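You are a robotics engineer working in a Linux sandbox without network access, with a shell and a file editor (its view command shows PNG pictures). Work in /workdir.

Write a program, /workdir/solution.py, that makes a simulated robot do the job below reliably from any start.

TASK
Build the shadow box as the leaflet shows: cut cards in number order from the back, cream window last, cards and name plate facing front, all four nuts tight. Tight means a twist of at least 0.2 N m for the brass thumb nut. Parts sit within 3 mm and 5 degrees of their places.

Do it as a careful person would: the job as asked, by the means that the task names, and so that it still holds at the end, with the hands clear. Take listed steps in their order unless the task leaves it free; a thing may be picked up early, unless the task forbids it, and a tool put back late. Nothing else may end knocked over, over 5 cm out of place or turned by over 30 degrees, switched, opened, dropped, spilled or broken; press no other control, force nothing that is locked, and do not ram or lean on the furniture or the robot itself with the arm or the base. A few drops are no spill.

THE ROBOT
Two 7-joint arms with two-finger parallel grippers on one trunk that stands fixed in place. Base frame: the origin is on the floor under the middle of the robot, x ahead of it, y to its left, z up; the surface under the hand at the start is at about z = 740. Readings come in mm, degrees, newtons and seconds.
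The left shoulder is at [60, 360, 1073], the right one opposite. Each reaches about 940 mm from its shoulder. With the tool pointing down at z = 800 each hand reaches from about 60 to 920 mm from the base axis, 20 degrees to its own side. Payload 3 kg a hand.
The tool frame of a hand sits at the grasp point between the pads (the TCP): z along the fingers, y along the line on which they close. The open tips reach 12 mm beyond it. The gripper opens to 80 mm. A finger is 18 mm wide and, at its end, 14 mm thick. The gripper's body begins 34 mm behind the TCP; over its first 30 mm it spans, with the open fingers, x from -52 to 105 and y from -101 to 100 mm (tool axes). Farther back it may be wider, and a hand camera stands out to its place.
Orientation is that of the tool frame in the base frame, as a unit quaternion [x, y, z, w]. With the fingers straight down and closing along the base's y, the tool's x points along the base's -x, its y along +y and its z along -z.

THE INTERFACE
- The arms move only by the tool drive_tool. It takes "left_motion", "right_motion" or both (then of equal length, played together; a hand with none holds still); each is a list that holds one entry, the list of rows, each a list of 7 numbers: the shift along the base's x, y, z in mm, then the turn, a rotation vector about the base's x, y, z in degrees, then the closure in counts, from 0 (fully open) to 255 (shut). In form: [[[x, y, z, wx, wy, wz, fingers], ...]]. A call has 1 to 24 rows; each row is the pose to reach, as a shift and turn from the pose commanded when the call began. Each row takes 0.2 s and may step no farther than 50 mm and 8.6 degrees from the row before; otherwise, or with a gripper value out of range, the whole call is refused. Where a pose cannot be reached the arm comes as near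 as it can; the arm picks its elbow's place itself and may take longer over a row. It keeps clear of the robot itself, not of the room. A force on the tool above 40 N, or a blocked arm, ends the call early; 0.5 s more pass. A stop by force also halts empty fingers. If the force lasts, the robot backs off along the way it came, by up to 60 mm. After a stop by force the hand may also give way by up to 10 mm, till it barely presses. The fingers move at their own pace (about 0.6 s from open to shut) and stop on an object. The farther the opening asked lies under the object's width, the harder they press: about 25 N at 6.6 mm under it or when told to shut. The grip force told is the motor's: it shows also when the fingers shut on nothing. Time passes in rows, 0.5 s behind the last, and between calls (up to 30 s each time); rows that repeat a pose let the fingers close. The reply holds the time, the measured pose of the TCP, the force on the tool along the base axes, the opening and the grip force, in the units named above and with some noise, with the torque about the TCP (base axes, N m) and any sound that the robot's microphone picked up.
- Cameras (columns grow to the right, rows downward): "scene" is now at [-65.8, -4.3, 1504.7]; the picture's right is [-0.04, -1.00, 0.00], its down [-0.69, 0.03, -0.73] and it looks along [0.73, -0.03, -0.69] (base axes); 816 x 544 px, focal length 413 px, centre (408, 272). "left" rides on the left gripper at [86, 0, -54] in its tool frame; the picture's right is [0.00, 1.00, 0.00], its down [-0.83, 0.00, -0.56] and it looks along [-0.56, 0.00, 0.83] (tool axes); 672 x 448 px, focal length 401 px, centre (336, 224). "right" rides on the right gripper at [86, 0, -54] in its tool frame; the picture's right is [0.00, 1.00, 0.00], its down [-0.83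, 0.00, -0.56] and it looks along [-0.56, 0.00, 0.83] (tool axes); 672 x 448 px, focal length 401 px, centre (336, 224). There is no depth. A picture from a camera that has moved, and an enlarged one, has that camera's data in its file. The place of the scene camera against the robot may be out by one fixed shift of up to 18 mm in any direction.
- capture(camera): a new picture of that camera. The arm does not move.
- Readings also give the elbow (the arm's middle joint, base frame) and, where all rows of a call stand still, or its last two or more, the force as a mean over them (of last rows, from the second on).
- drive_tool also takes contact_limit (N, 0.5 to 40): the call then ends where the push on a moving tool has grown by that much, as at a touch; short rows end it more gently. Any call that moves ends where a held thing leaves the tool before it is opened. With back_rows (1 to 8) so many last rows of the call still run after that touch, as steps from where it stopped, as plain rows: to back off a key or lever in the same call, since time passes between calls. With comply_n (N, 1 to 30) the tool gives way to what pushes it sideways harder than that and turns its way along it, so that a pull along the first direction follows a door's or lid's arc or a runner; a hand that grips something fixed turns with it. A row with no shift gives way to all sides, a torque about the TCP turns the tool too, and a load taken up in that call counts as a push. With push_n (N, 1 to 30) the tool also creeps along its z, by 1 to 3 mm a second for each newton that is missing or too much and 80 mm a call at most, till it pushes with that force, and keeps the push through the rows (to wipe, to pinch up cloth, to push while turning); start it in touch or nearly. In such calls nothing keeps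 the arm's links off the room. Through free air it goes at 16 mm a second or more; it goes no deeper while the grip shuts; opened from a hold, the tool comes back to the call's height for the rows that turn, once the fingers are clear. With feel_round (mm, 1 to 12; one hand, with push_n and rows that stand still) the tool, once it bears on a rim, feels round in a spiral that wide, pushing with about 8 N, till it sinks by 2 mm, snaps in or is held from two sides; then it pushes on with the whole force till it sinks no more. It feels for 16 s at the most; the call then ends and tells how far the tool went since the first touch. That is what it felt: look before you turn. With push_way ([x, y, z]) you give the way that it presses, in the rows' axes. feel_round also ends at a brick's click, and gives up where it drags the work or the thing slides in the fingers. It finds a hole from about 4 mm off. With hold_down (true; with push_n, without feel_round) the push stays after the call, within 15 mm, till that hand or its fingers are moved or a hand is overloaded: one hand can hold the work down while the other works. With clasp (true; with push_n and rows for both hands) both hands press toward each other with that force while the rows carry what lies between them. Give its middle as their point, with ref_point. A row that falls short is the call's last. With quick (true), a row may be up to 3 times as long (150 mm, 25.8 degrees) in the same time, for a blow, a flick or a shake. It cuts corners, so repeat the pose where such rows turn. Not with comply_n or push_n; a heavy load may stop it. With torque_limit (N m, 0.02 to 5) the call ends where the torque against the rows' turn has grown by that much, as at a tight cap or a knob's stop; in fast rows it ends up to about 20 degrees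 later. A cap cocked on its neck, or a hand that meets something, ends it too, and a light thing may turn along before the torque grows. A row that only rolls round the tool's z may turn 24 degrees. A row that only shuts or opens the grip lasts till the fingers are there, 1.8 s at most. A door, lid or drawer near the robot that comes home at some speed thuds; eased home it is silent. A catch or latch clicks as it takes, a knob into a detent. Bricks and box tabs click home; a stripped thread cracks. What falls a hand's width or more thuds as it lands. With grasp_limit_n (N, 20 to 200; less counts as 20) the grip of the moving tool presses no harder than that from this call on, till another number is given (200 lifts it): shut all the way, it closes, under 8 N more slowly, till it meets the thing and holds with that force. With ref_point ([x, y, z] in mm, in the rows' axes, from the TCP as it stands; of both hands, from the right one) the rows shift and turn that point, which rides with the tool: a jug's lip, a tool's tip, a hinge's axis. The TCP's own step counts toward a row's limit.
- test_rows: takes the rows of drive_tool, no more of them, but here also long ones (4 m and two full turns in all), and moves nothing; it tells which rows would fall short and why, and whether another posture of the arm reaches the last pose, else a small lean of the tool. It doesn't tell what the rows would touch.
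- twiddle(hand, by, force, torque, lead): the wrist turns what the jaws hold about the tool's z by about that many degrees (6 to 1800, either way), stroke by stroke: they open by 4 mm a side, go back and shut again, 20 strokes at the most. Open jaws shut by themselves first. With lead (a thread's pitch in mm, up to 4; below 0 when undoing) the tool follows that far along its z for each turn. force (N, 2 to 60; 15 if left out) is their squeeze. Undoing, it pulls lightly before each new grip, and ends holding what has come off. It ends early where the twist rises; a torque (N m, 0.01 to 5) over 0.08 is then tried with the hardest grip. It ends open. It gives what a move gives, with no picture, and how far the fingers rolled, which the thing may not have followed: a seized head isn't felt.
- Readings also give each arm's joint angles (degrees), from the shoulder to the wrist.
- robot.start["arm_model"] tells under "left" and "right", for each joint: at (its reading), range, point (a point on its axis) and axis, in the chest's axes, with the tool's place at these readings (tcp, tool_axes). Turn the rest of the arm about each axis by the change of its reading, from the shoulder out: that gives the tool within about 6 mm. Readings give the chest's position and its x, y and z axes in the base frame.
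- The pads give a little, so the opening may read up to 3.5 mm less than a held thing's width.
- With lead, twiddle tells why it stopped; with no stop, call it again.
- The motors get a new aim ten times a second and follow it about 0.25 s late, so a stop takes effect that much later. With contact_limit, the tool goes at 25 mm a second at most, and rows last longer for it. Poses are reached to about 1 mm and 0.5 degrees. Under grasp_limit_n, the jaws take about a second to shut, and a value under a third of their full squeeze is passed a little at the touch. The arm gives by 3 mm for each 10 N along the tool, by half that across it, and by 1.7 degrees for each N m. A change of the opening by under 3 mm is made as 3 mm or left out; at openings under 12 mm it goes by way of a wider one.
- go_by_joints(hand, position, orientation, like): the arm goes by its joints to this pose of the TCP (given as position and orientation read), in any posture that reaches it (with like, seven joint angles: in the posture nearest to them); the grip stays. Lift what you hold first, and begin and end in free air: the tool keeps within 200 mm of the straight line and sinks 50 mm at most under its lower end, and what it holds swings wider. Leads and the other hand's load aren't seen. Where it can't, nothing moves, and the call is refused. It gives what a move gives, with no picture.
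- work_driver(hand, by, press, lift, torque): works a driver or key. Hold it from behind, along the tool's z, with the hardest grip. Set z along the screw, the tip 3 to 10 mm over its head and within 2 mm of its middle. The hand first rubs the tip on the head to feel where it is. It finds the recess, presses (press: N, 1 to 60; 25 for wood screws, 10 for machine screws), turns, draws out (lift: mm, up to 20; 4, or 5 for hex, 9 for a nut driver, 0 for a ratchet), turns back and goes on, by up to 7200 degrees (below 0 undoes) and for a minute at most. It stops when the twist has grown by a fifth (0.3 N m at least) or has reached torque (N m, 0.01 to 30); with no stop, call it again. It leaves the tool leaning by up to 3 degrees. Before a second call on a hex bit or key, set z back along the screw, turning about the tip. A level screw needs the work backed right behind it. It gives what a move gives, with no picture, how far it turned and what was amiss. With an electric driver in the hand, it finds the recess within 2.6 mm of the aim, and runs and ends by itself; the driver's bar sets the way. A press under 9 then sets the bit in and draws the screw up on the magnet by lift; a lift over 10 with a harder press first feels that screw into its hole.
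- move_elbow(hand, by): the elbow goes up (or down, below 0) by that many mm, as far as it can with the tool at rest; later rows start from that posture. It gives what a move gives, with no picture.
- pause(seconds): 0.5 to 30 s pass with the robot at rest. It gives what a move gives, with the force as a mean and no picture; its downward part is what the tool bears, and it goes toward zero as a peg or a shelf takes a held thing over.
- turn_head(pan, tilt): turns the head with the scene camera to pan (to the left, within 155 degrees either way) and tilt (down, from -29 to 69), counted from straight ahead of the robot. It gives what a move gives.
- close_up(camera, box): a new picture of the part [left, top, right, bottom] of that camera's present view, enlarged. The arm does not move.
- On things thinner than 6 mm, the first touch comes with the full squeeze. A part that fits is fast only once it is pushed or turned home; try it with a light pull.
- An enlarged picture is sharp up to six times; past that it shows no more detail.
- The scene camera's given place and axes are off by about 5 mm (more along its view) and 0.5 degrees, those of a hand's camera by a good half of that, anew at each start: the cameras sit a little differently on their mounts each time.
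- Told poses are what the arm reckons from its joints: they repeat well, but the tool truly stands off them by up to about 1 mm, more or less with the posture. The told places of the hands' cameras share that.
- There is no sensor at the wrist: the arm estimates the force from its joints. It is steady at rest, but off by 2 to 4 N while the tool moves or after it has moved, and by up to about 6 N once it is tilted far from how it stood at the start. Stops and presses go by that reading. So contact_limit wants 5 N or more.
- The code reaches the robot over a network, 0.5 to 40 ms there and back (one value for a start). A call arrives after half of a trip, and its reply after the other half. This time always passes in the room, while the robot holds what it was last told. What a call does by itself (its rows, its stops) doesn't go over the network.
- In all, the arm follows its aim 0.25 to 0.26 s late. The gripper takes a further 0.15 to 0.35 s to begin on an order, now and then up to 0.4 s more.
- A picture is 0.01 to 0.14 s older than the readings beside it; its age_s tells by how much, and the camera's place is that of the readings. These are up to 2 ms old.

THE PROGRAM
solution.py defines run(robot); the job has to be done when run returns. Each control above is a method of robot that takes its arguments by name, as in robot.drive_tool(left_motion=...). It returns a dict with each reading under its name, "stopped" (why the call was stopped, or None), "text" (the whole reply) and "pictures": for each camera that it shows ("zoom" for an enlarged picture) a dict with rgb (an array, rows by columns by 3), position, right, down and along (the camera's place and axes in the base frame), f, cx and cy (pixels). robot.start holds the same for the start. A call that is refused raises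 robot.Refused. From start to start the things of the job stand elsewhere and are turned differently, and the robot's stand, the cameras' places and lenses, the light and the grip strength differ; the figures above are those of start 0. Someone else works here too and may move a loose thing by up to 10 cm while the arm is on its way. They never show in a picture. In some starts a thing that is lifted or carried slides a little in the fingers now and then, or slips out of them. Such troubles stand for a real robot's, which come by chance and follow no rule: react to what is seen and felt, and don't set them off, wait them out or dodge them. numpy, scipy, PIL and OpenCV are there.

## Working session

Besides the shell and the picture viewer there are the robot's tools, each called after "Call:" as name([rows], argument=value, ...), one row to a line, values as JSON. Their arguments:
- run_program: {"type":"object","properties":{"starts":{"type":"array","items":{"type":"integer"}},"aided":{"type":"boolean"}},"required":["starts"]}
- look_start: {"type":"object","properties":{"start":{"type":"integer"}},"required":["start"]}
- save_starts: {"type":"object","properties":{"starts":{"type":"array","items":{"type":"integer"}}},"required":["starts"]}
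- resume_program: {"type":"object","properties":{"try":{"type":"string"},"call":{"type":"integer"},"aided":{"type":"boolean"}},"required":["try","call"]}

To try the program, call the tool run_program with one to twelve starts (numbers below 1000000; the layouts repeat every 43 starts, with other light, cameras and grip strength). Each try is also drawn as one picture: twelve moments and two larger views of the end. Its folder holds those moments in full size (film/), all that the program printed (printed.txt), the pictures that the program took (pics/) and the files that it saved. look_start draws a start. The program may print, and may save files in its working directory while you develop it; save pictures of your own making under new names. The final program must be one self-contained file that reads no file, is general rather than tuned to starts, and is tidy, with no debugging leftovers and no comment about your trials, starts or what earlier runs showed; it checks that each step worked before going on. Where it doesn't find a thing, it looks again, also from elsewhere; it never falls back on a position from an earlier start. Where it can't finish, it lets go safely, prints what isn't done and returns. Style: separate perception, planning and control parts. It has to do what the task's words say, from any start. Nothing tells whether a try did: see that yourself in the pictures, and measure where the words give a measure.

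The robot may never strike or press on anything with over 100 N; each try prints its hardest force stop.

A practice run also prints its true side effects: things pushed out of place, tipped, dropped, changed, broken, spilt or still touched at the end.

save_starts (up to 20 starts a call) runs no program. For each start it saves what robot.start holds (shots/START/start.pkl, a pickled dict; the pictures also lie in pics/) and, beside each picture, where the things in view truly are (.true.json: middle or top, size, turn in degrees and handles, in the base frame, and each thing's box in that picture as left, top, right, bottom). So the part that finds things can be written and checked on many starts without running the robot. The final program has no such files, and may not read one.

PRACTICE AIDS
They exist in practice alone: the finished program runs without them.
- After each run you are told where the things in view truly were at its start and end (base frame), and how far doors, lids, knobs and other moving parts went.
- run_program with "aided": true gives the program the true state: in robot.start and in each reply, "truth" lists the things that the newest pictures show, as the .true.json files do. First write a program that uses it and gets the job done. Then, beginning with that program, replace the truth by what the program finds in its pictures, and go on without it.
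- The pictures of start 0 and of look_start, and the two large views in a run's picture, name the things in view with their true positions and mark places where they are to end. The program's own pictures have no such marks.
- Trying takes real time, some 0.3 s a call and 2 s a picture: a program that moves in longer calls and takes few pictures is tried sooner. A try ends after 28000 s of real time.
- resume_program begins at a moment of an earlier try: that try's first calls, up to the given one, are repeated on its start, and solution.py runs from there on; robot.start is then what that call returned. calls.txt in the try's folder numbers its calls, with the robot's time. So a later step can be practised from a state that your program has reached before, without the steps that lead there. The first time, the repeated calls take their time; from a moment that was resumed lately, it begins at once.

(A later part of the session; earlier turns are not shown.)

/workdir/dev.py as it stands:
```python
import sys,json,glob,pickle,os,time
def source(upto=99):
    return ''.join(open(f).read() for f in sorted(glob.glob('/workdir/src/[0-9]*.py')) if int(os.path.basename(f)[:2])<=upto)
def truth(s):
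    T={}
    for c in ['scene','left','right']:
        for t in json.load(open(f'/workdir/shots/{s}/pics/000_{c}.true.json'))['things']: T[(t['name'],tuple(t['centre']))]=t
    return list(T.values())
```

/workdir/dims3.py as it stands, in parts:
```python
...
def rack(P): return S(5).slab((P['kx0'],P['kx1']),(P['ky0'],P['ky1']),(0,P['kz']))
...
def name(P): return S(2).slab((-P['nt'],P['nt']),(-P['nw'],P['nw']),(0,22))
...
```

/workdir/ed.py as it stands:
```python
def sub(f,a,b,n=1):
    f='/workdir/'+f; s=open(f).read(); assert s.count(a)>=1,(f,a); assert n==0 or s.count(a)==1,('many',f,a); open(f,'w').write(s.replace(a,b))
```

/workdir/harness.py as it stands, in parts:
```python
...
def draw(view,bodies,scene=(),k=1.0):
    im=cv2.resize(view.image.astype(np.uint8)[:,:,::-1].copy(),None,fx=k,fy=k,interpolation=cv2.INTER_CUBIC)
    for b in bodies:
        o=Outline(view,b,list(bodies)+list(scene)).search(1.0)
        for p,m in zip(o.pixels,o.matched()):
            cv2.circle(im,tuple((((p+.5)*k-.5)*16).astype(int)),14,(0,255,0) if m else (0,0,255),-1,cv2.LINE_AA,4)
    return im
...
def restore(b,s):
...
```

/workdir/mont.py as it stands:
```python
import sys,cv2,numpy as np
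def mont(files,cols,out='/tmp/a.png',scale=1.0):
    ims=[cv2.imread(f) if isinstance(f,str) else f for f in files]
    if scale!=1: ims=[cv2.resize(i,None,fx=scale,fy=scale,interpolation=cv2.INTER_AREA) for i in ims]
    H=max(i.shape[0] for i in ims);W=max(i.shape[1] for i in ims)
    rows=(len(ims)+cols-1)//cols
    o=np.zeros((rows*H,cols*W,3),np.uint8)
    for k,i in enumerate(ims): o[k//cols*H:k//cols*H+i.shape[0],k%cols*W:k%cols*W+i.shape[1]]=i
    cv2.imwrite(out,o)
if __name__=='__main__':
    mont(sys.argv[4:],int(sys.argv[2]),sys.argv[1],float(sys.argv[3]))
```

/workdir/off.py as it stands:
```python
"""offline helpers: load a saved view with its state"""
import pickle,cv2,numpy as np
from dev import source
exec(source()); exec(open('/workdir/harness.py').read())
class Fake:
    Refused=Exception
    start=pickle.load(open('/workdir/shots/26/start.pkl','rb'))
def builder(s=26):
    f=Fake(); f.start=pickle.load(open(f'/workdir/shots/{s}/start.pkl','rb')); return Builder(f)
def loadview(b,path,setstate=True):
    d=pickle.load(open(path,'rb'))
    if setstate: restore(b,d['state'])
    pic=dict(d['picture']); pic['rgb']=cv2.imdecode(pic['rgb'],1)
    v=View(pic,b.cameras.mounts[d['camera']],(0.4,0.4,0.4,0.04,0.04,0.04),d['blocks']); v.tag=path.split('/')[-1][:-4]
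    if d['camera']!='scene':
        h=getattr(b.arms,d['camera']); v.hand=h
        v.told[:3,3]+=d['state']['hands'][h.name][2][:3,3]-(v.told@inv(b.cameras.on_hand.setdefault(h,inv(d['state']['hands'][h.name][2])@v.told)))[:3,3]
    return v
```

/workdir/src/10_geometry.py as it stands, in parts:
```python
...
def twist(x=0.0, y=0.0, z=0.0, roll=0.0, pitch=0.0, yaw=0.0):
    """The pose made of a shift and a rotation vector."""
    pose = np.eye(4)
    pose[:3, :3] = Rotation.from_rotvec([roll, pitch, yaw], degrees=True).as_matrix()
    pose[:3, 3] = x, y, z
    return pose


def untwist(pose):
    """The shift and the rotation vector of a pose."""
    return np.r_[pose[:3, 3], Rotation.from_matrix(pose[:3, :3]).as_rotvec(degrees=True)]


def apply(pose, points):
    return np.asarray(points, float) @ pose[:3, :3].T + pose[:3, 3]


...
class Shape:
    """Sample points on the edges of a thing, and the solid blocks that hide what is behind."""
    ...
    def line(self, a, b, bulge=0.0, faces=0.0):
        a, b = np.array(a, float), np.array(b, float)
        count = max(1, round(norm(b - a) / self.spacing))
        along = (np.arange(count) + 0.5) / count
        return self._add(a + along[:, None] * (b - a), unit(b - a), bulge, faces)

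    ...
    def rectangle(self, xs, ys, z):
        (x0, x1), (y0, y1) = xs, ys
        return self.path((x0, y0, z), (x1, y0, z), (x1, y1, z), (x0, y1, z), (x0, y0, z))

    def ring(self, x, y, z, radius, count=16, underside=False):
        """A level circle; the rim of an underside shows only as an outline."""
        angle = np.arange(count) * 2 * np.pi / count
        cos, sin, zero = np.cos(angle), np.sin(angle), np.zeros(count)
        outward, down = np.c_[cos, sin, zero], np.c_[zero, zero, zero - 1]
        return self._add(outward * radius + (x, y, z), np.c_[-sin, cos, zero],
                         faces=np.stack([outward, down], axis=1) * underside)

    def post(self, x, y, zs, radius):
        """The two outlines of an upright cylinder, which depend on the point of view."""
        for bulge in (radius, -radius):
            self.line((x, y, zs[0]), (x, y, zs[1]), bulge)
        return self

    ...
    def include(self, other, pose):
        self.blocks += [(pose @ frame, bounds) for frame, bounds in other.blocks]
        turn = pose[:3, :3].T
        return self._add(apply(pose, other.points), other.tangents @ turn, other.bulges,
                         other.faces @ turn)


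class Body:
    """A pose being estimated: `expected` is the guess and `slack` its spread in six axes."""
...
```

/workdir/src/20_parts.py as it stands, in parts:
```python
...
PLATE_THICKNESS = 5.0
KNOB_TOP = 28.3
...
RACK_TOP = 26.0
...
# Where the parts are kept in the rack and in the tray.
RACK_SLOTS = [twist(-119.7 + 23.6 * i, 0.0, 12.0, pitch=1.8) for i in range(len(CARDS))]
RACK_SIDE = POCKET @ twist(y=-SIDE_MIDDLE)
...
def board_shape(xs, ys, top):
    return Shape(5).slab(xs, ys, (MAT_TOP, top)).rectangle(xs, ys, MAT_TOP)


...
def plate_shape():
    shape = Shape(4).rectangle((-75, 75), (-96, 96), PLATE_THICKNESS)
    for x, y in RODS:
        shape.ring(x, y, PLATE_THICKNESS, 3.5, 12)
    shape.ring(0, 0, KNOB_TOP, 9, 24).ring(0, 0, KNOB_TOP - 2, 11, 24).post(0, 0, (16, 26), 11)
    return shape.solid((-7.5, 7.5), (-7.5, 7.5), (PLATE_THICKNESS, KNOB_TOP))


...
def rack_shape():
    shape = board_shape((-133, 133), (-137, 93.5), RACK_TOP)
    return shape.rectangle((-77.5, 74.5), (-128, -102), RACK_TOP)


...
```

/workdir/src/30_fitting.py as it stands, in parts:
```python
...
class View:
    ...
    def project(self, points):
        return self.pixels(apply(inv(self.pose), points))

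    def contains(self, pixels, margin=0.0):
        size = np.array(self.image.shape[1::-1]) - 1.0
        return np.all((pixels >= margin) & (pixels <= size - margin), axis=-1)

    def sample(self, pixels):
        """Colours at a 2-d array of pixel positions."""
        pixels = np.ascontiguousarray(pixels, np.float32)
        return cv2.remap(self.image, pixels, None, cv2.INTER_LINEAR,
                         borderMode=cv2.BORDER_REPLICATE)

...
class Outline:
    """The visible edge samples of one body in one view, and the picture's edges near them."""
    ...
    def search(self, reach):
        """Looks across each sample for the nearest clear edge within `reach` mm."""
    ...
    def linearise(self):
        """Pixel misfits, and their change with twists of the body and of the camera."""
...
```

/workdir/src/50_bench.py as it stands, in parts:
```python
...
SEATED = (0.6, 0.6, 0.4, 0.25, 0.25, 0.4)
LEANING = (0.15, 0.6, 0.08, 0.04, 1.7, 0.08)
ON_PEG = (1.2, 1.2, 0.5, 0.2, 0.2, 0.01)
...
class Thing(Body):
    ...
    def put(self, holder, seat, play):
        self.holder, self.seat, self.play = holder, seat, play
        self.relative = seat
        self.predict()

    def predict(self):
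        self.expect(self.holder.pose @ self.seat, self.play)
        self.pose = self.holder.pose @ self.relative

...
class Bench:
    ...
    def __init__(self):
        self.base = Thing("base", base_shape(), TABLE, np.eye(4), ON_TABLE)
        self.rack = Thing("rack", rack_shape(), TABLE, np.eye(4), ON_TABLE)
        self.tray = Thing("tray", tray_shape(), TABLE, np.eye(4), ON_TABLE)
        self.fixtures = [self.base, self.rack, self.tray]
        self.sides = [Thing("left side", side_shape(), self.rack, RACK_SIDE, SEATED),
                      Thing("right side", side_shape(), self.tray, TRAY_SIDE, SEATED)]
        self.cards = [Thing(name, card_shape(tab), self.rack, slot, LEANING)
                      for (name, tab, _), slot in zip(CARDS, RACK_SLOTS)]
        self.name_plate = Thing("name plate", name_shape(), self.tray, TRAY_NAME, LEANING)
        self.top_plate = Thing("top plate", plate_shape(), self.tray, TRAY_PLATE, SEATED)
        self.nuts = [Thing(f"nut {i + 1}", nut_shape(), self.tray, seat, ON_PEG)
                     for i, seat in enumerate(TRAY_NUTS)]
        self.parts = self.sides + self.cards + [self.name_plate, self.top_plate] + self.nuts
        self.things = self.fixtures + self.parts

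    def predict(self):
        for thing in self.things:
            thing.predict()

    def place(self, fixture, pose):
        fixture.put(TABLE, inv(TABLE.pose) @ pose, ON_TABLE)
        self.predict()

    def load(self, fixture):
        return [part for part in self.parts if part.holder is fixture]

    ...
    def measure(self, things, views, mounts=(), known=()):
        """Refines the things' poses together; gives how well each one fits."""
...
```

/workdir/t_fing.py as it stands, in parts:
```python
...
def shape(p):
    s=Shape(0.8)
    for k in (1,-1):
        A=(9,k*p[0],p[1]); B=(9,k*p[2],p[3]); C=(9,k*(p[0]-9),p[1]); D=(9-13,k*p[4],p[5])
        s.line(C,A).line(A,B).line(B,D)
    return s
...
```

```bash
cd /workdir; grep -E "^ +rack |=====|card [0-9]+ 0|window 0" runs/030_start4/printed.txt | cut -c1-120 | sed -n 1,75p; python3 mont.py /tmp/a.png 2 1.1 runs/030_start4/o/0224_scene_m.jpg runs/030_start4/o/0225_left_m.jpg runs/030_start4/o/0257_scene_m.jpg runs/030_start4/o/0258_left_m.jpg
```

```text
[0 t=0] ===== survey
       rack 0.84 [ 0.13 -0.24  0.    0.    0.    0.02]
       blue card 1 0.92 [-0.01 -0.05 -0.18  0.01 -0.42 -0.01]
       yellow card 2 0.87 [-0.38 -0.24  0.22 -0.04  0.28 -0.09]
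       purple card 3 0.89 [ 0.08 -0.2  -0.25 -0.06 -0.04 -0.04]
       teal card 4 0.89 [ 0.   -0.05 -0.06  0.02 -0.29 -0.08]
       beige card 5 0.96 [-0.18  0.17  0.19  0.01  0.16 -0.08]
       brown card 6 0.84 [ 0.02 -0.06 -0.3   0.05 -0.2  -0.01]
       red card 7 0.93 [ 0.18 -0.02  0.03  0.01  0.11  0.07]
       white card 8 0.95 [-0.1   0.02  0.13 -0.01  0.06 -0.08]
       pink card 9 0.89 [-0.06 -0.16 -0.09  0.02 -0.3  -0.02]
       green card 10 0.9 [ 0.02 -0.12  0.1  -0.02 -0.3  -0.05]
       cream window 0.97 [ 0.04 -0.11  0.39 -0.01 -0.54 -0.  ]
       rack [666.6  187.19 740.     0.     0.     0.03]
       blue card 1 0.94 [ 0.13 -0.08  0.01 -0.   -0.02  0.01]
       yellow card 2 0.89 [ 0.24 -0.05 -0.01 -0.   -0.08  0.  ]
       purple card 3 0.86 [ 0.06 -0.11  0.08 -0.02  0.04  0.  ]
       teal card 4 0.93 [ 0.12 -0.11 -0.02  0.02 -0.01  0.07]
       beige card 5 0.97 [ 0.13 -0.08  0.   -0.01 -0.   -0.  ]
       brown card 6 0.84 [ 0.07 -0.1   0.01 -0.    0.02  0.  ]
       red card 7 0.87 [ 0.18 -0.08  0.02 -0.01 -0.09 -0.06]
       white card 8 0.97 [ 0.1  -0.09  0.02 -0.01  0.02 -0.  ]
       pink card 9 0.91 [ 0.13 -0.1  -0.03  0.01  0.01  0.03]
       green card 10 0.96 [ 0.15 -0.07  0.01 -0.01 -0.02 -0.  ]
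       cream window 0.98 [ 0.13 -0.09 -0.01 -0.01 -0.01 -0.02]
[28 t=50] ===== bring_base
[51 t=104] ===== install0 left side
       rack 0.69 [-0.03 -0.09  0.    0.    0.   -0.05]
[74 t=135] ===== install1 right side
[114 t=194] ===== install2 blue card 1
       blue card 1 0.97 [ 0.05  0.34 -0.09 -0.01  0.43 -0.01]
       rack 0.75 [ 1.29  0.35  0.    0.    0.   -0.01]
       brown card 6 0.95 [-0.01  0.39  0.33 -0.02  0.11  0.12]
       pink card 9 0.94 [ 0.1   0.46  0.11 -0.04  0.37 -0.03]
       blue card 1 0.97 [ 0.2   0.98 -1.04  0.45 -0.11  0.33]
       blue card 1 0.96 [ 0.08 -0.05 -0.24  0.08  0.01 -0.09]
[136 t=224] ===== install3 yellow card 2
       yellow card 2 0.96 [ 0.08 -0.68 -0.16  0.02  0.19  0.19]
       rack 0.84 [ 0.79 -0.71  0.    0.    0.   -0.03]
       green card 10 0.93 [-0.05 -0.62 -0.02  0.03  0.44  0.03]
       yellow card 2 0.98 [-0.72  0.96 -0.06 -0.12  0.27  0.1 ]
       yellow card 2 0.98 [-0.19 -0.08  0.06 -0.07  0.09  0.04]
[157 t=251] ===== install4 purple card 3
       purple card 3 0.99 [-0.14 -0.04  0.11  0.11  0.34  0.04]
       rack 0.77 [ 0.04 -0.34  0.    0.    0.   -0.04]
       white card 8 0.94 [-0.07 -0.23 -0.64 -0.03  0.85  0.1 ]
       cream window 0.97 [-0.09 -0.22 -0.05  0.02  0.58  0.08]
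       purple card 3 0.95 [-0.42  1.82 -0.23  0.15  0.21 -0.1 ]
       purple card 3 0.99 [ 0.4  -1.   -0.1  -0.13  0.09  0.04]
[180 t=281] ===== install5 teal card 4
       teal card 4 0.99 [-0.3   0.3   0.27 -0.03  0.32  0.14]
       rack 0.63 [ 0.06 -0.02  0.    0.    0.   -0.12]
       pink card 9 0.94 [ 1.29  0.37 -0.19 -0.03  0.31 -0.09]
       teal card 4 0.95 [ 0.12  1.77 -1.26  0.21 -0.03  0.27]
       teal card 4 0.97 [ 0.21 -0.16 -0.44  0.    0.03 -0.02]
[201 t=309] ===== install6 beige card 5
       beige card 5 0.98 [ 0.05 -0.13 -0.2   0.01 -0.15  0.27]
       rack 0.83 [-0.23  0.23  0.    0.    0.    0.14]
       white card 8 0.94 [-0.11 -0.01  0.56  0.02 -2.89  0.  ]
       green card 10 0.96 [ 0.91  0.04  0.06  0.03 -0.84  0.19]
       beige card 5 0.98 [-0.43  1.03 -0.28 -0.2   0.21 -0.02]
       beige card 5 0.97 [-0.06 -0.08 -0.13 -0.28  0.27  0.02]
[222 t=336] ===== install7 brown card 6
       brown card 6 0.83 [ 1.61  0.63 -0.28 -0.03 -3.45 -0.02]
       rack 0.68 [-1.13  0.18  0.    0.    0.    0.07]
       cream window 0.97 [ 0.09  0.47 -0.36  0.    1.3   0.01]
       brown card 6 0.79 [-1.59  0.04  0.18 -0.03  0.27 -0.21]
       rack 0.73 [-1.26  0.35  0.    0.    0.    0.05]
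       cream window 0.97 [-0.9   0.17 -0.03  0.01  0.09 -0.03]
       brown card 6 0.81 [-1.18 -0.41  0.33 -0.03  0.08  0.  ]
       rack 0.74 [-2.57  0.04  0.    0.    0.   -0.05]
       brown card 6 0.85 [-2.43 -0.1  -0.21 -0.01  0.66 -0.07]
       rack 0.71 [-1.95  0.44  0.    0.    0.   -0.02]
       cream window 0.83 [-2.8  -0.06 -0.05 -0.02 -4.14  0.06]
       brown card 6 0.94 [ 0.08  0.81  0.51  0.12 -0.11  0.02]
```

View /tmp/a.png

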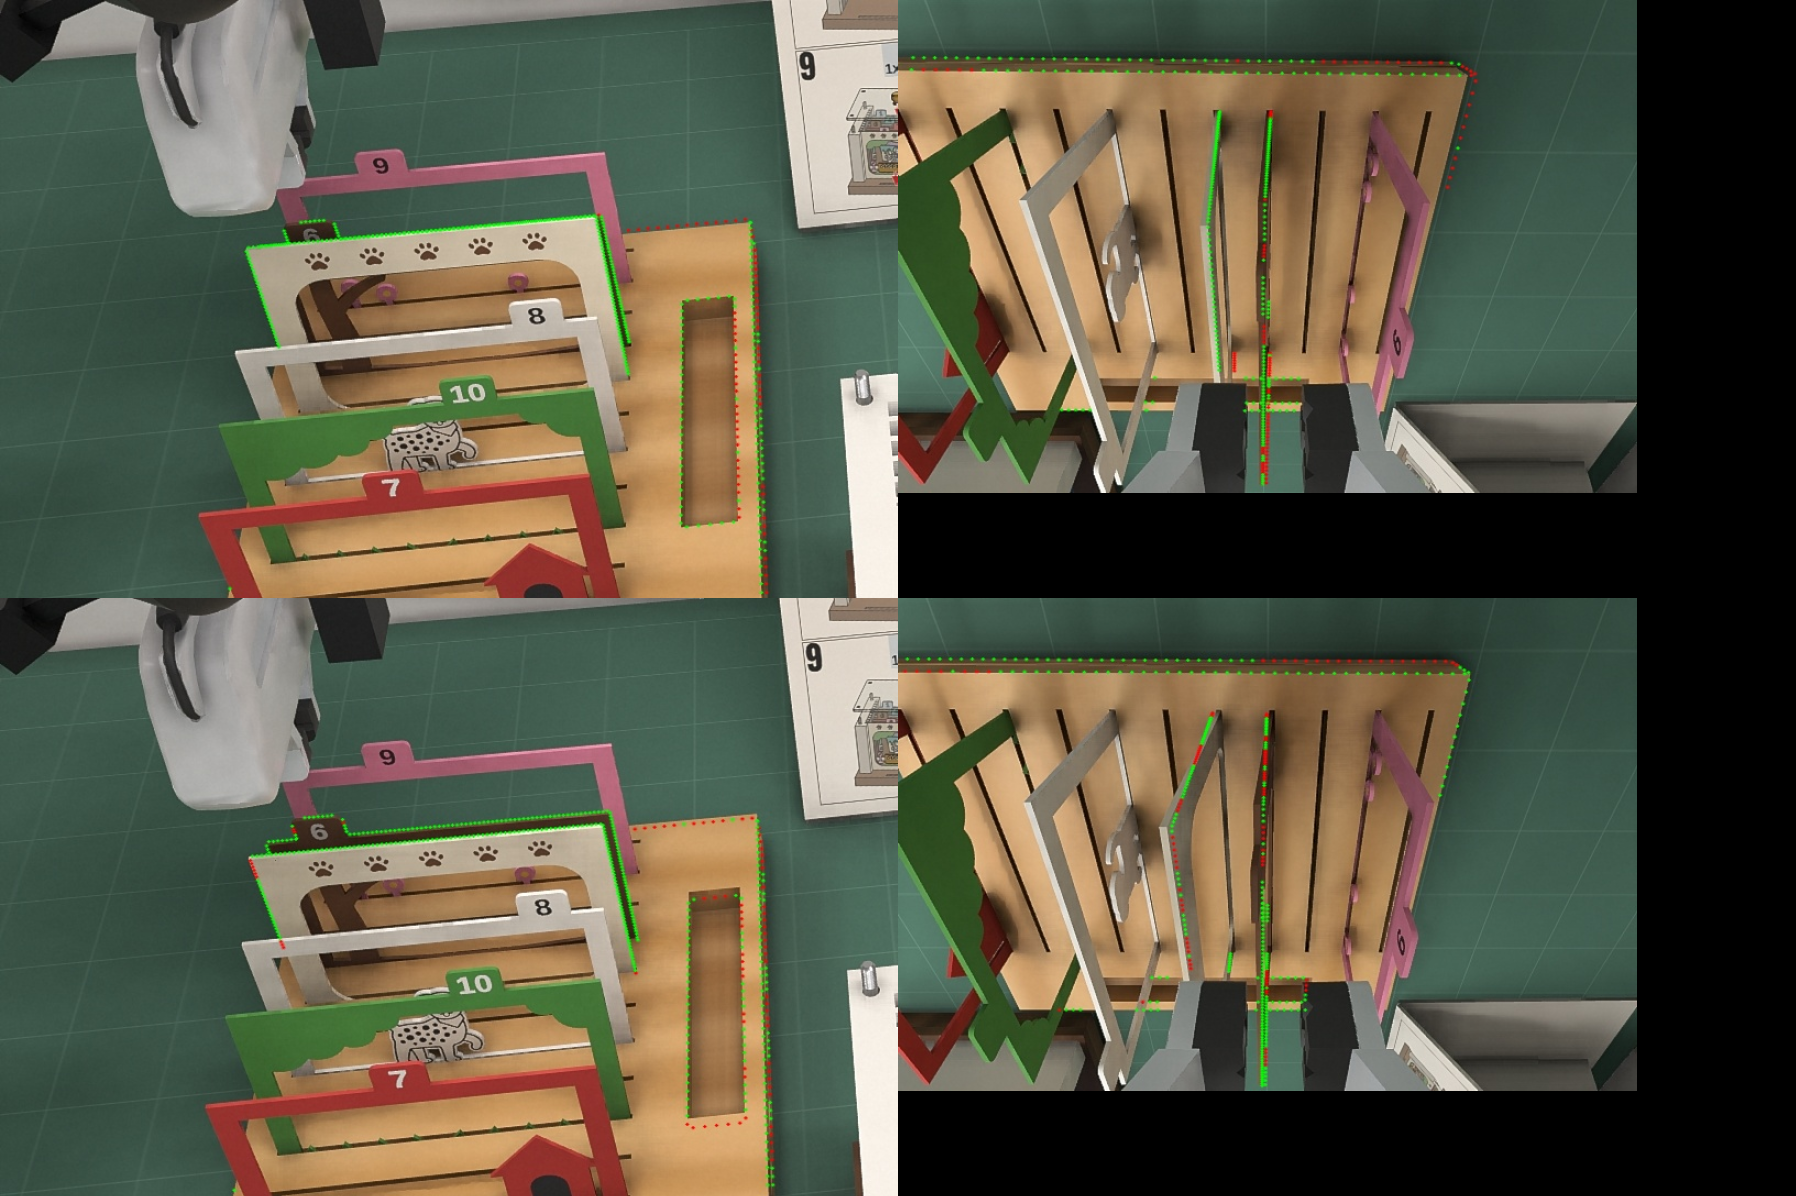

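```bash
cd /workdir; python3 mont.py /tmp/a.png 2 1.1 runs/030_start4/o/0415_scene_m.jpg runs/030_start4/o/0416_right_m.jpg runs/030_start4/o/0423_scene_m.jpg runs/030_start4/o/0424_right_m.jpg
cat > t_c.py <<'E'
from off import *
import glob
b=builder(4); B=b.bench
for run in ('030_start4','030_start18'):
    fs=sorted(glob.glob(f'runs/{run}/v/*.pkl'))
    vs=[loadview(b,f,False) for f in fs[1:4]]+[loadview(b,f) for f in fs[4:12]]
    restore(b,pickle.load(open(f'runs/{run}/mark_survey.pkl','rb')))
    B.measure(B.things,vs)
    def sc(a,c):
        s=Shape(2).line(a,c); 
        outs=[Outline(v,Body(s,B.rack.pose),B.things).search(1.2) for v in vs]
        r=[]
        for o in outs:
            if o.found.sum()>5:
                m,bb,_=o.linearise(); ax=0 if a[0]==c[0] else 1
                k=np.abs(bb[:,ax])>0.4
                if (o.found&k).sum()>5: r.append(round(float(np.median((-m/bb[:,ax])[o.found&k])),1))
        return r
    print(run)
    for n,(a,c) in dict(pock_r=((-70,-128,26),(70,-128,26)),pock_l=((-70,-102,26),(70,-102,26)),pock_f=((-77.5,-126,26),(-77.5,-104,26)),pock_b=((74.5,-126,26),(74.5,-104,26)),
        back=((133,-130,26),(133,90,26)),front=((-133,-130,26),(-133,90,26)),right=((-130,-137,26),(130,-137,26)),left=((-130,93.5,26),(130,93.5,26))).items(): print(n,sc(a,c))
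    print([ (c.name.split()[0],untwist(c.relative)[[0,4]].round(1).tolist()) for c in B.cards])
E
python3 t_c.py
```

```text
030_start4
pock_r [0.5, 0.6, 0.5, 0.7, 0.7]
pock_l [-0.3, 0.3, 0.2]
pock_f [0.4, 0.4, 0.1, -0.1, -0.2, -0.4]
pock_b [0.1]
back [-2.2, -1.8, -2.1, -3.1]
front [0.3, 0.3, -0.1, 0.3, 0.0, -0.2, -0.1, -0.1]
right [0.1, 0.1, 0.1, 0.1, -0.1, 0.2, 0.2, 0.0, 0.1]
left [0.2, -0.5, 0.3]
[('blue', [68.7, 1.5]), ('yellow', [-96.6, 2.3]), ('purple', [-2.0, 2.1]), ('teal', [115.9, 1.5]), ('beige', [-49.6, 2.3]), ('brown', [45.2, 1.7]), ('red', [-119.9, 2.0]), ('white', [-25.9, 2.2]), ('pink', [92.3, 1.6]), ('green', [-73.0, 1.9]), ('cream', [21.6, 1.4])]
030_start18
pock_r [0.5, 0.5, 0.5, 0.2, 0.1]
pock_l [-0.5, -0.0]
pock_f [0.2, 0.1, 0.0, 0.2, 0.1, 0.4]
pock_b []
back [-0.4, -0.2, 2.4, 0.6, 0.0, 2.7]
front [0.2, 0.2, -0.0, 0.3, 0.1, 0.2, 0.1]
right [0.1, 0.1, 0.0, 0.1, 0.1, 0.1, -0.2, -0.3]
left [0.1, -0.1, 0.1]
[('blue', [69.1, 1.6]), ('yellow', [-96.0, 1.9]), ('purple', [-1.6, 1.9]), ('teal', [116.3, 1.7]), ('beige', [-49.2, 2.1]), ('brown', [45.4, 0.8]), ('red', [-119.7, 2.0]), ('white', [-25.4, 2.0]), ('pink', [92.7, 1.6]), ('green', [-72.4, 1.5]), ('cream', [21.8, 1.9])]
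```

View /tmp/a.png

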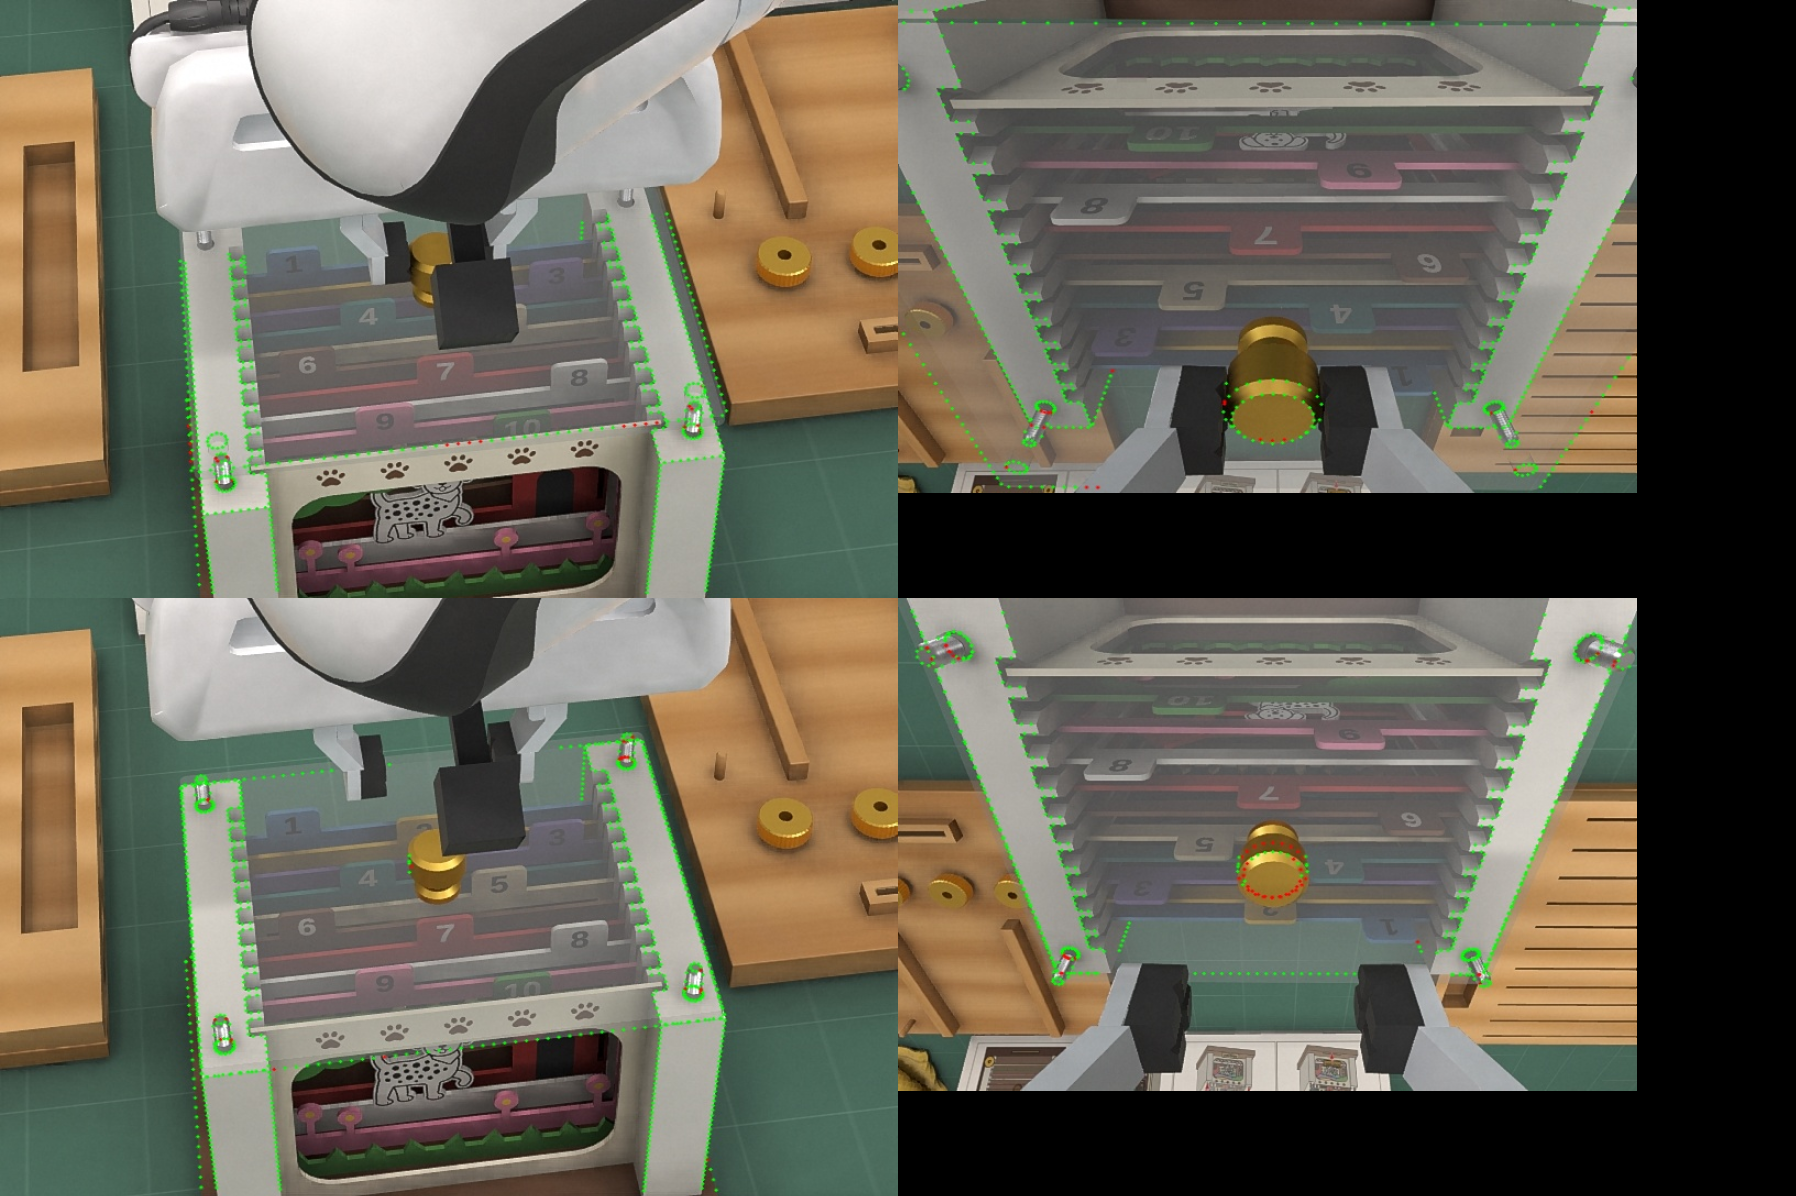

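```bash
cd /workdir; cat > t_c.py <<'E'
from off import *
import glob
b=builder(4); B=b.bench
fs=sorted(glob.glob('runs/030_start4/v/*left.pkl'))
print([f[-13:-9] for f in fs])
for tag in ('0341','0362'):
    f=min(fs,key=lambda f:abs(int(f[-13:-9])-int(tag)))
    v=loadview(b,f); B.place(B.rack,twist(666.7,187.1,740))
    xs=np.arange(-140,140,0.1)
    for y in (20,60):
        px=v.project(apply(B.rack.pose,[[(x,y+d,26) for x in xs] for d in range(-5,6)])); pr=v.sample(px).mean((0,2)); ok=v.contains(px[5])
        dark=(pr<0.55*np.median(pr[ok]))&ok; e=np.flatnonzero(np.diff(dark.astype(int)))
        print(f[-13:],y,[(round((xs[a]+xs[c])/2,1),round(xs[c]-xs[a],1)) for a,c in zip(e,e[1:]) if dark[a+1]])
    ys=np.arange(60,100,0.2)
    for x in (-1.7,45.5,69.1):
        px=v.project(apply(B.rack.pose,[[(x,y,26) for y in ys]])); pr=v.sample(px).mean((0,2)); print(x,ys[np.argmax(np.diff(pr))])
E
python3 t_c.py
```

```text
['0012', '0014', '0016', '0018', '0031', '0042', '0055', '0065', '0074', '0118', '0128', '0136', '0139', '0149', '0157', '0160', '0172', '0180', '0183', '0193', '0201', '0204', '0214', '0222', '0225', '0236', '0247', '0258', '0268', '0276', '0279', '0289', '0297', '0300', '0310', '0318', '0321', '0331', '0339', '0342', '0352', '0360', '0363', '0373', '0381']
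0342_left.pkl 20 [(np.float64(-133.8), np.float64(0.5)), (np.float64(-119.9), np.float64(2.3)), (np.float64(-96.2), np.float64(2.4)), (np.float64(-72.6), np.float64(2.3)), (np.float64(-48.9), np.float64(2.6)), (np.float64(-25.3), np.float64(2.5)), (np.float64(-1.6), np.float64(2.6)), (np.float64(22.1), np.float64(2.3)), (np.float64(45.8), np.float64(2.7)), (np.float64(69.4), np.float64(2.5))]
0342_left.pkl 60 []
-1.7 90.40000000000043
45.5 72.00000000000017
69.1 60.0
0363_left.pkl 20 [(np.float64(-120.0), np.float64(2.1)), (np.float64(-96.4), np.float64(2.3)), (np.float64(-72.7), np.float64(2.3)), (np.float64(-49.0), np.float64(2.4)), (np.float64(-25.4), np.float64(2.4)), (np.float64(-1.8), np.float64(2.5)), (np.float64(21.8), np.float64(2.3)), (np.float64(45.6), np.float64(2.8)), (np.float64(69.2), np.float64(2.5)), (np.float64(92.9), np.float64(2.7)), (np.float64(116.7), np.float64(2.6))]
0363_left.pkl 60 [(np.float64(-120.0), np.float64(2.1)), (np.float64(-96.4), np.float64(2.3)), (np.float64(-72.8), np.float64(2.3)), (np.float64(-49.1), np.float64(2.4)), (np.float64(-25.5), np.float64(2.5)), (np.float64(-1.8), np.float64(2.4)), (np.float64(22.9), np.float64(0.3)), (np.float64(45.5), np.float64(2.7)), (np.float64(69.2), np.float64(2.6)), (np.float64(92.9), np.float64(2.8)), (np.float64(116.5), np.float64(2.7))]
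-1.7 68.60000000000012
45.5 81.0000000000003
69.1 76.00000000000023
numpy/_core/fromnumeric.py:3860: RuntimeWarning: Mean of empty slice.
  return _methods._mean(a, axis=axis, dtype=dtype,
numpy/_core/_methods.py:144: RuntimeWarning: invalid value encountered in divide
  ret = ret.dtype.type(ret / rcount)
```

```bash
cd /workdir; python3 - <<'E'
from ed import sub
sub('src/20_parts.py','''    shape = board_shape((-133, 133), (-137, 93.5), RACK_TOP)
    return shape.rectangle((-77.5, 74.5), (-128, -102), RACK_TOP)''','''    shape = board_shape((-133, 130), (-137, 93.5), RACK_TOP)
    slots = Shape(12)
    for slot, wall in itertools.product(RACK_SLOTS, (-1.2, 1.2)):
        slots.line((slot[0, 3] + wall, -75, RACK_TOP), (slot[0, 3] + wall, 75, RACK_TOP))
    return shape.include(slots, np.eye(4)).rectangle((-77.4, 74.5), (-127.5, -102), RACK_TOP)''')
sub('src/20_parts.py','twist(-119.7 + 23.6 * i,','twist(-119.9 + 23.63 * i,')
sub('src/20_parts.py','''    shape = Shape(4).rectangle((-75, 75), (-96, 96), PLATE_THICKNESS)
''','''    shape = Shape(6)
    for z in (0, PLATE_THICKNESS):
        shape.rectangle((-75, 75), (-96, 96), z)
''')
sub('src/20_parts.py','''    shape.ring(0, 0, KNOB_TOP, 9, 24).ring(0, 0, KNOB_TOP - 2, 11, 24).post(0, 0, (16, 26), 11)''','''    shape.ring(0, 0, KNOB_TOP, 9, 32).ring(0, 0, KNOB_TOP - 2, 11, 32).post(0, 0, (16, 26), 11)''')
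sub('src/50_bench.py','LEANING = (0.15, 0.6, 0.08, 0.04, 1.7, 0.08)','LEANING = (0.3, 0.6, 0.1, 0.04, 2.0, 0.1)')
E
cat > t_m.py <<'E'
"""replay of measure calls: python t_m.py run tagA tagB thing things..."""
from off import *
from mont import mont
def replay(run,tags,names,prep=None,show=False):
    b=builder(int(run.split('start')[1])); B=b.bench
    import glob
    vs=[loadview(b,glob.glob(f'runs/{run}/v/{t:04d}_*.pkl')[0]) for t in tags]
    N={t.name:t for t in B.things}
    if prep: prep(b,N)
    B.predict(); things=[N[n] for n in names]; before=[t.pose for t in things]
    r=B.measure(things,vs)
    print(run,tags,'sway',*[untwist(v.sway.pose)[:3] for v in vs])
    for t,p,x in zip(things,before,r): print('    ',t.name,round(x,2),untwist(inv(p)@t.pose),untwist(t.relative))
    return [draw(v,things,B.things,1.1) for v in vs] if show else []
if __name__=='__main__':
    ims=[]
    for run,tt in (('030_start4',[(405,406),(415,416),(423,424),(447,448),(496,497)]),('030_start18',[(374,375),(382,383),(454,455)])):
        for t in tt: replay(run,t,['top plate','base','left side','right side'] if t[0]!=405 else ['top plate','tray'])
    def prep(b,N): b.bench.place(b.bench.rack,twist(666.7,187.1,740)); [c.put(c.holder,c.seat,LEANING) or setattr(c,'relative',r) for c,r in [(c,c.relative) for c in b.bench.cards] if c.holder is b.bench.rack]
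    for t in ((224,225),(235,236),(257,258)): ims+=replay('030_start4',t,['brown card 6','rack','cream window'],prep,True)
    mont(ims[:2]+ims[4:],2)
E
python3 t_m.py
```

```text
030_start4 (405, 406) sway [ 0.08 -0.63 -0.33] [ 0.04  0.17 -0.29]
     top plate 0.89 [-0.3   0.21 -0.1  -0.03  0.18 -0.02] [-0.2   0.05 30.38 -0.03 -0.   -0.02]
     tray 0.98 [-0.12  0.09  0.    0.    0.    0.02] [ 712.83 -338.      0.      0.      0.      0.04]
030_start4 (415, 416) sway [ 0.15 -0.31  0.01] [ 0.41 -0.03  0.19]
     top plate 0.92 [-0.26  0.31 -5.76  0.01  0.   -0.31] [   0.26    0.31   30.06    0.49 -180.      0.01]
     base 0.86 [-0.12 -0.12  0.    0.    0.   -0.03] [488.33 -90.55   0.     0.     0.     0.01]
     left side 0.99 [-0.28 -0.38  0.07 -0.05  0.16 -0.13] [ 0.17 86.53 21.89 -0.03 -0.04  0.05]
     right side 0.98 [-0.5   0.61  0.13 -0.09 -0.08 -0.17] [   0.32  -87.41   22.01    0.01    0.04 -179.98]
030_start4 (423, 424) sway [-0.09 -0.53  0.12] [ 0.23 -0.34  0.07]
     top plate 0.86 [-0.22 -0.09  0.16 -0.08 -0.08  0.01] [ -0.34  -0.22 134.16  -0.08  -0.08   0.02]
     base 0.92 [ 0.12  0.13  0.    0.    0.   -0.01] [488.31 -90.42   0.     0.     0.     0.01]
     left side 0.98 [ 0.26  0.13 -0.06 -0.04 -0.12  0.01] [ 0.18 86.54 21.91 -0.06 -0.11  0.07]
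     right side 0.97 [ 0.01 -0.13  0.16  0.05  0.03  0.02] [   0.17  -87.38   22.16    0.05   -0.04 -179.97]
030_start4 (447, 448) sway [-0.09 -0.25  0.01] [ 0.17 -0.24  0.17]
     top plate 0.85 [ 0.34 -0.1  -0.09 -0.06 -0.09 -0.04] [  0.4   -0.24 133.91  -0.06  -0.09  -0.04]
     base 0.89 [-0.06  0.13  0.    0.    0.    0.  ] [488.25 -90.39   0.     0.     0.     0.02]
     left side 0.99 [ 0.25  0.16 -0.1  -0.01 -0.12  0.01] [ 0.3  86.56 21.9  -0.03 -0.11  0.06]
     right side 0.97 [ 0.13 -0.15  0.12  0.01 -0.02  0.01] [   0.14  -87.33   22.22   -0.01    0.02 -179.98]
030_start4 (496, 497) sway [ 0.1 -0.3  0.4] [ 0.53 -0.12  0.07]
     top plate 0.92 [ 0.21 -0.41  0.1   0.04  0.05 -0.02] [  0.48  -0.55 134.1    0.04   0.05  -0.04]
     base 0.89 [-0.27  0.14  0.    0.    0.    0.02] [488.12 -90.38   0.     0.     0.     0.02]
     left side 0.97 [-0.35  0.09  0.21 -0.01  0.01 -0.04] [-0.04 86.52 22.12 -0.03 -0.    0.02]
     right side 0.99 [ 0.21 -0.23  0.07 -0.02  0.03 -0.01] [  0.28 -87.3   22.09  -0.05  -0.05 179.99]
030_start18 (374, 375) sway [-0.    0.59  0.17] [ 0.15  0.14 -0.33]
     top plate 0.87 [ 0.51 -0.04 -1.64 -0.28 -0.86  0.04] [   2.2    -0.04   25.85   -0.08 -174.86   -0.42]
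     base 0.92 [ 0.33 -0.41  0.    0.    0.   -0.23] [503.24  10.28   0.     0.     0.     0.09]
     left side 0.98 [ 0.2  -0.36  0.03  0.01  0.18 -0.03] [-0.19 87.09 22.22 -0.04  0.09 -0.12]
     right side 1.0 [-0.15  0.51  0.19  0.09  0.05 -0.03] [  0.34 -87.06  22.42  -0.01   0.2  179.96]
030_start18 (382, 383) sway [ 0.22  0.33 -0.13] [-0.07 -0.2  -0.05]
     top plate 0.75 [ 0.81  0.04 -0.15 -0.32 -0.24  0.17] [  0.86   0.08 133.85  -0.32  -0.24   0.19]
     base 0.94 [-0.05 -0.04  0.    0.    0.   -0.02] [503.39   9.96   0.     0.     0.     0.09]
     left side 0.97 [ 0.12 -0.01 -0.13  0.02 -0.02 -0.06] [ 0.19 87.15 21.89 -0.04  0.02 -0.2 ]
     right side 0.98 [ 0.4  -0.12  0.15 -0.05 -0.09 -0.05] [  0.38 -87.06  22.3   -0.02   0.15 179.93]
030_start18 (454, 455) sway [0.11 0.24 0.12] [-0.03 -0.18 -0.1 ]
     top plate 0.87 [ 0.06 -0.33  2.96 -0.15 -0.03  0.3 ] [  0.21  -0.31 136.96  -0.15  -0.03   0.33]
     base 0.92 [-0.15 -0.02  0.    0.    0.   -0.03] [503.33   9.77   0.     0.     0.     0.06]
     left side 0.98 [-0.13 -0.05  0.05 -0.   -0.01  0.  ] [ 0.14 87.1  21.95 -0.05  0.02 -0.14]
     right side 0.98 [ 0.24  0.    0.06  0.01 -0.02 -0.03] [  0.47 -87.06  22.29  -0.04   0.21 179.95]
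030_start4 (224, 225) sway [0.09 0.15 0.27] [0.48 0.07 0.26]
     brown card 6 0.78 [ 0.98  0.33 -0.63 -0.05 -2.27 -0.14] [44.94  0.53 11.39 -0.03 -0.53 -0.04]
     rack 0.82 [ 0.17 -0.08  0.    0.    0.    0.01] [666.87 187.02   0.     0.     0.     0.01]
     cream window 1.0 [0.04 0.09 0.11 0.04 1.27 0.15] [21.68  0.35 12.43  0.04  3.09  0.22]
030_start4 (235, 236) sway [-0.15  0.1   0.98] [-1.25  0.29  0.35]
     brown card 6 0.8 [-1.23 -0.09  0.32 -0.01 -0.17 -0.13] [46.67  0.29 12.   -0.01 -1.88 -0.15]
     rack 0.82 [-1.02  0.11  0.    0.    0.    0.03] [665.68 187.21   0.     0.     0.     0.03]
     cream window 0.97 [-0.82 -0.02 -0.16  0.01  0.05 -0.05] [23.21  0.3  11.85  0.02  3.17 -0.06]
030_start4 (257, 258) sway [0.04 0.07 0.31] [-0.15  0.25  0.58]
     brown card 6 0.61 [-2.79  0.45 -0.    0.04  1.54 -0.11] [45.25  0.07 12.09 -0.02  0.17 -0.29]
     rack 0.83 [-0.1   0.16  0.    0.    0.   -0.01] [666.6  187.26   0.     0.     0.    -0.01]
     cream window 0.9 [-2.99  0.25 -0.65 -0.01 -5.74  0.18] [21.8   0.24 11.53 -0.02 -2.3   0.11]
```

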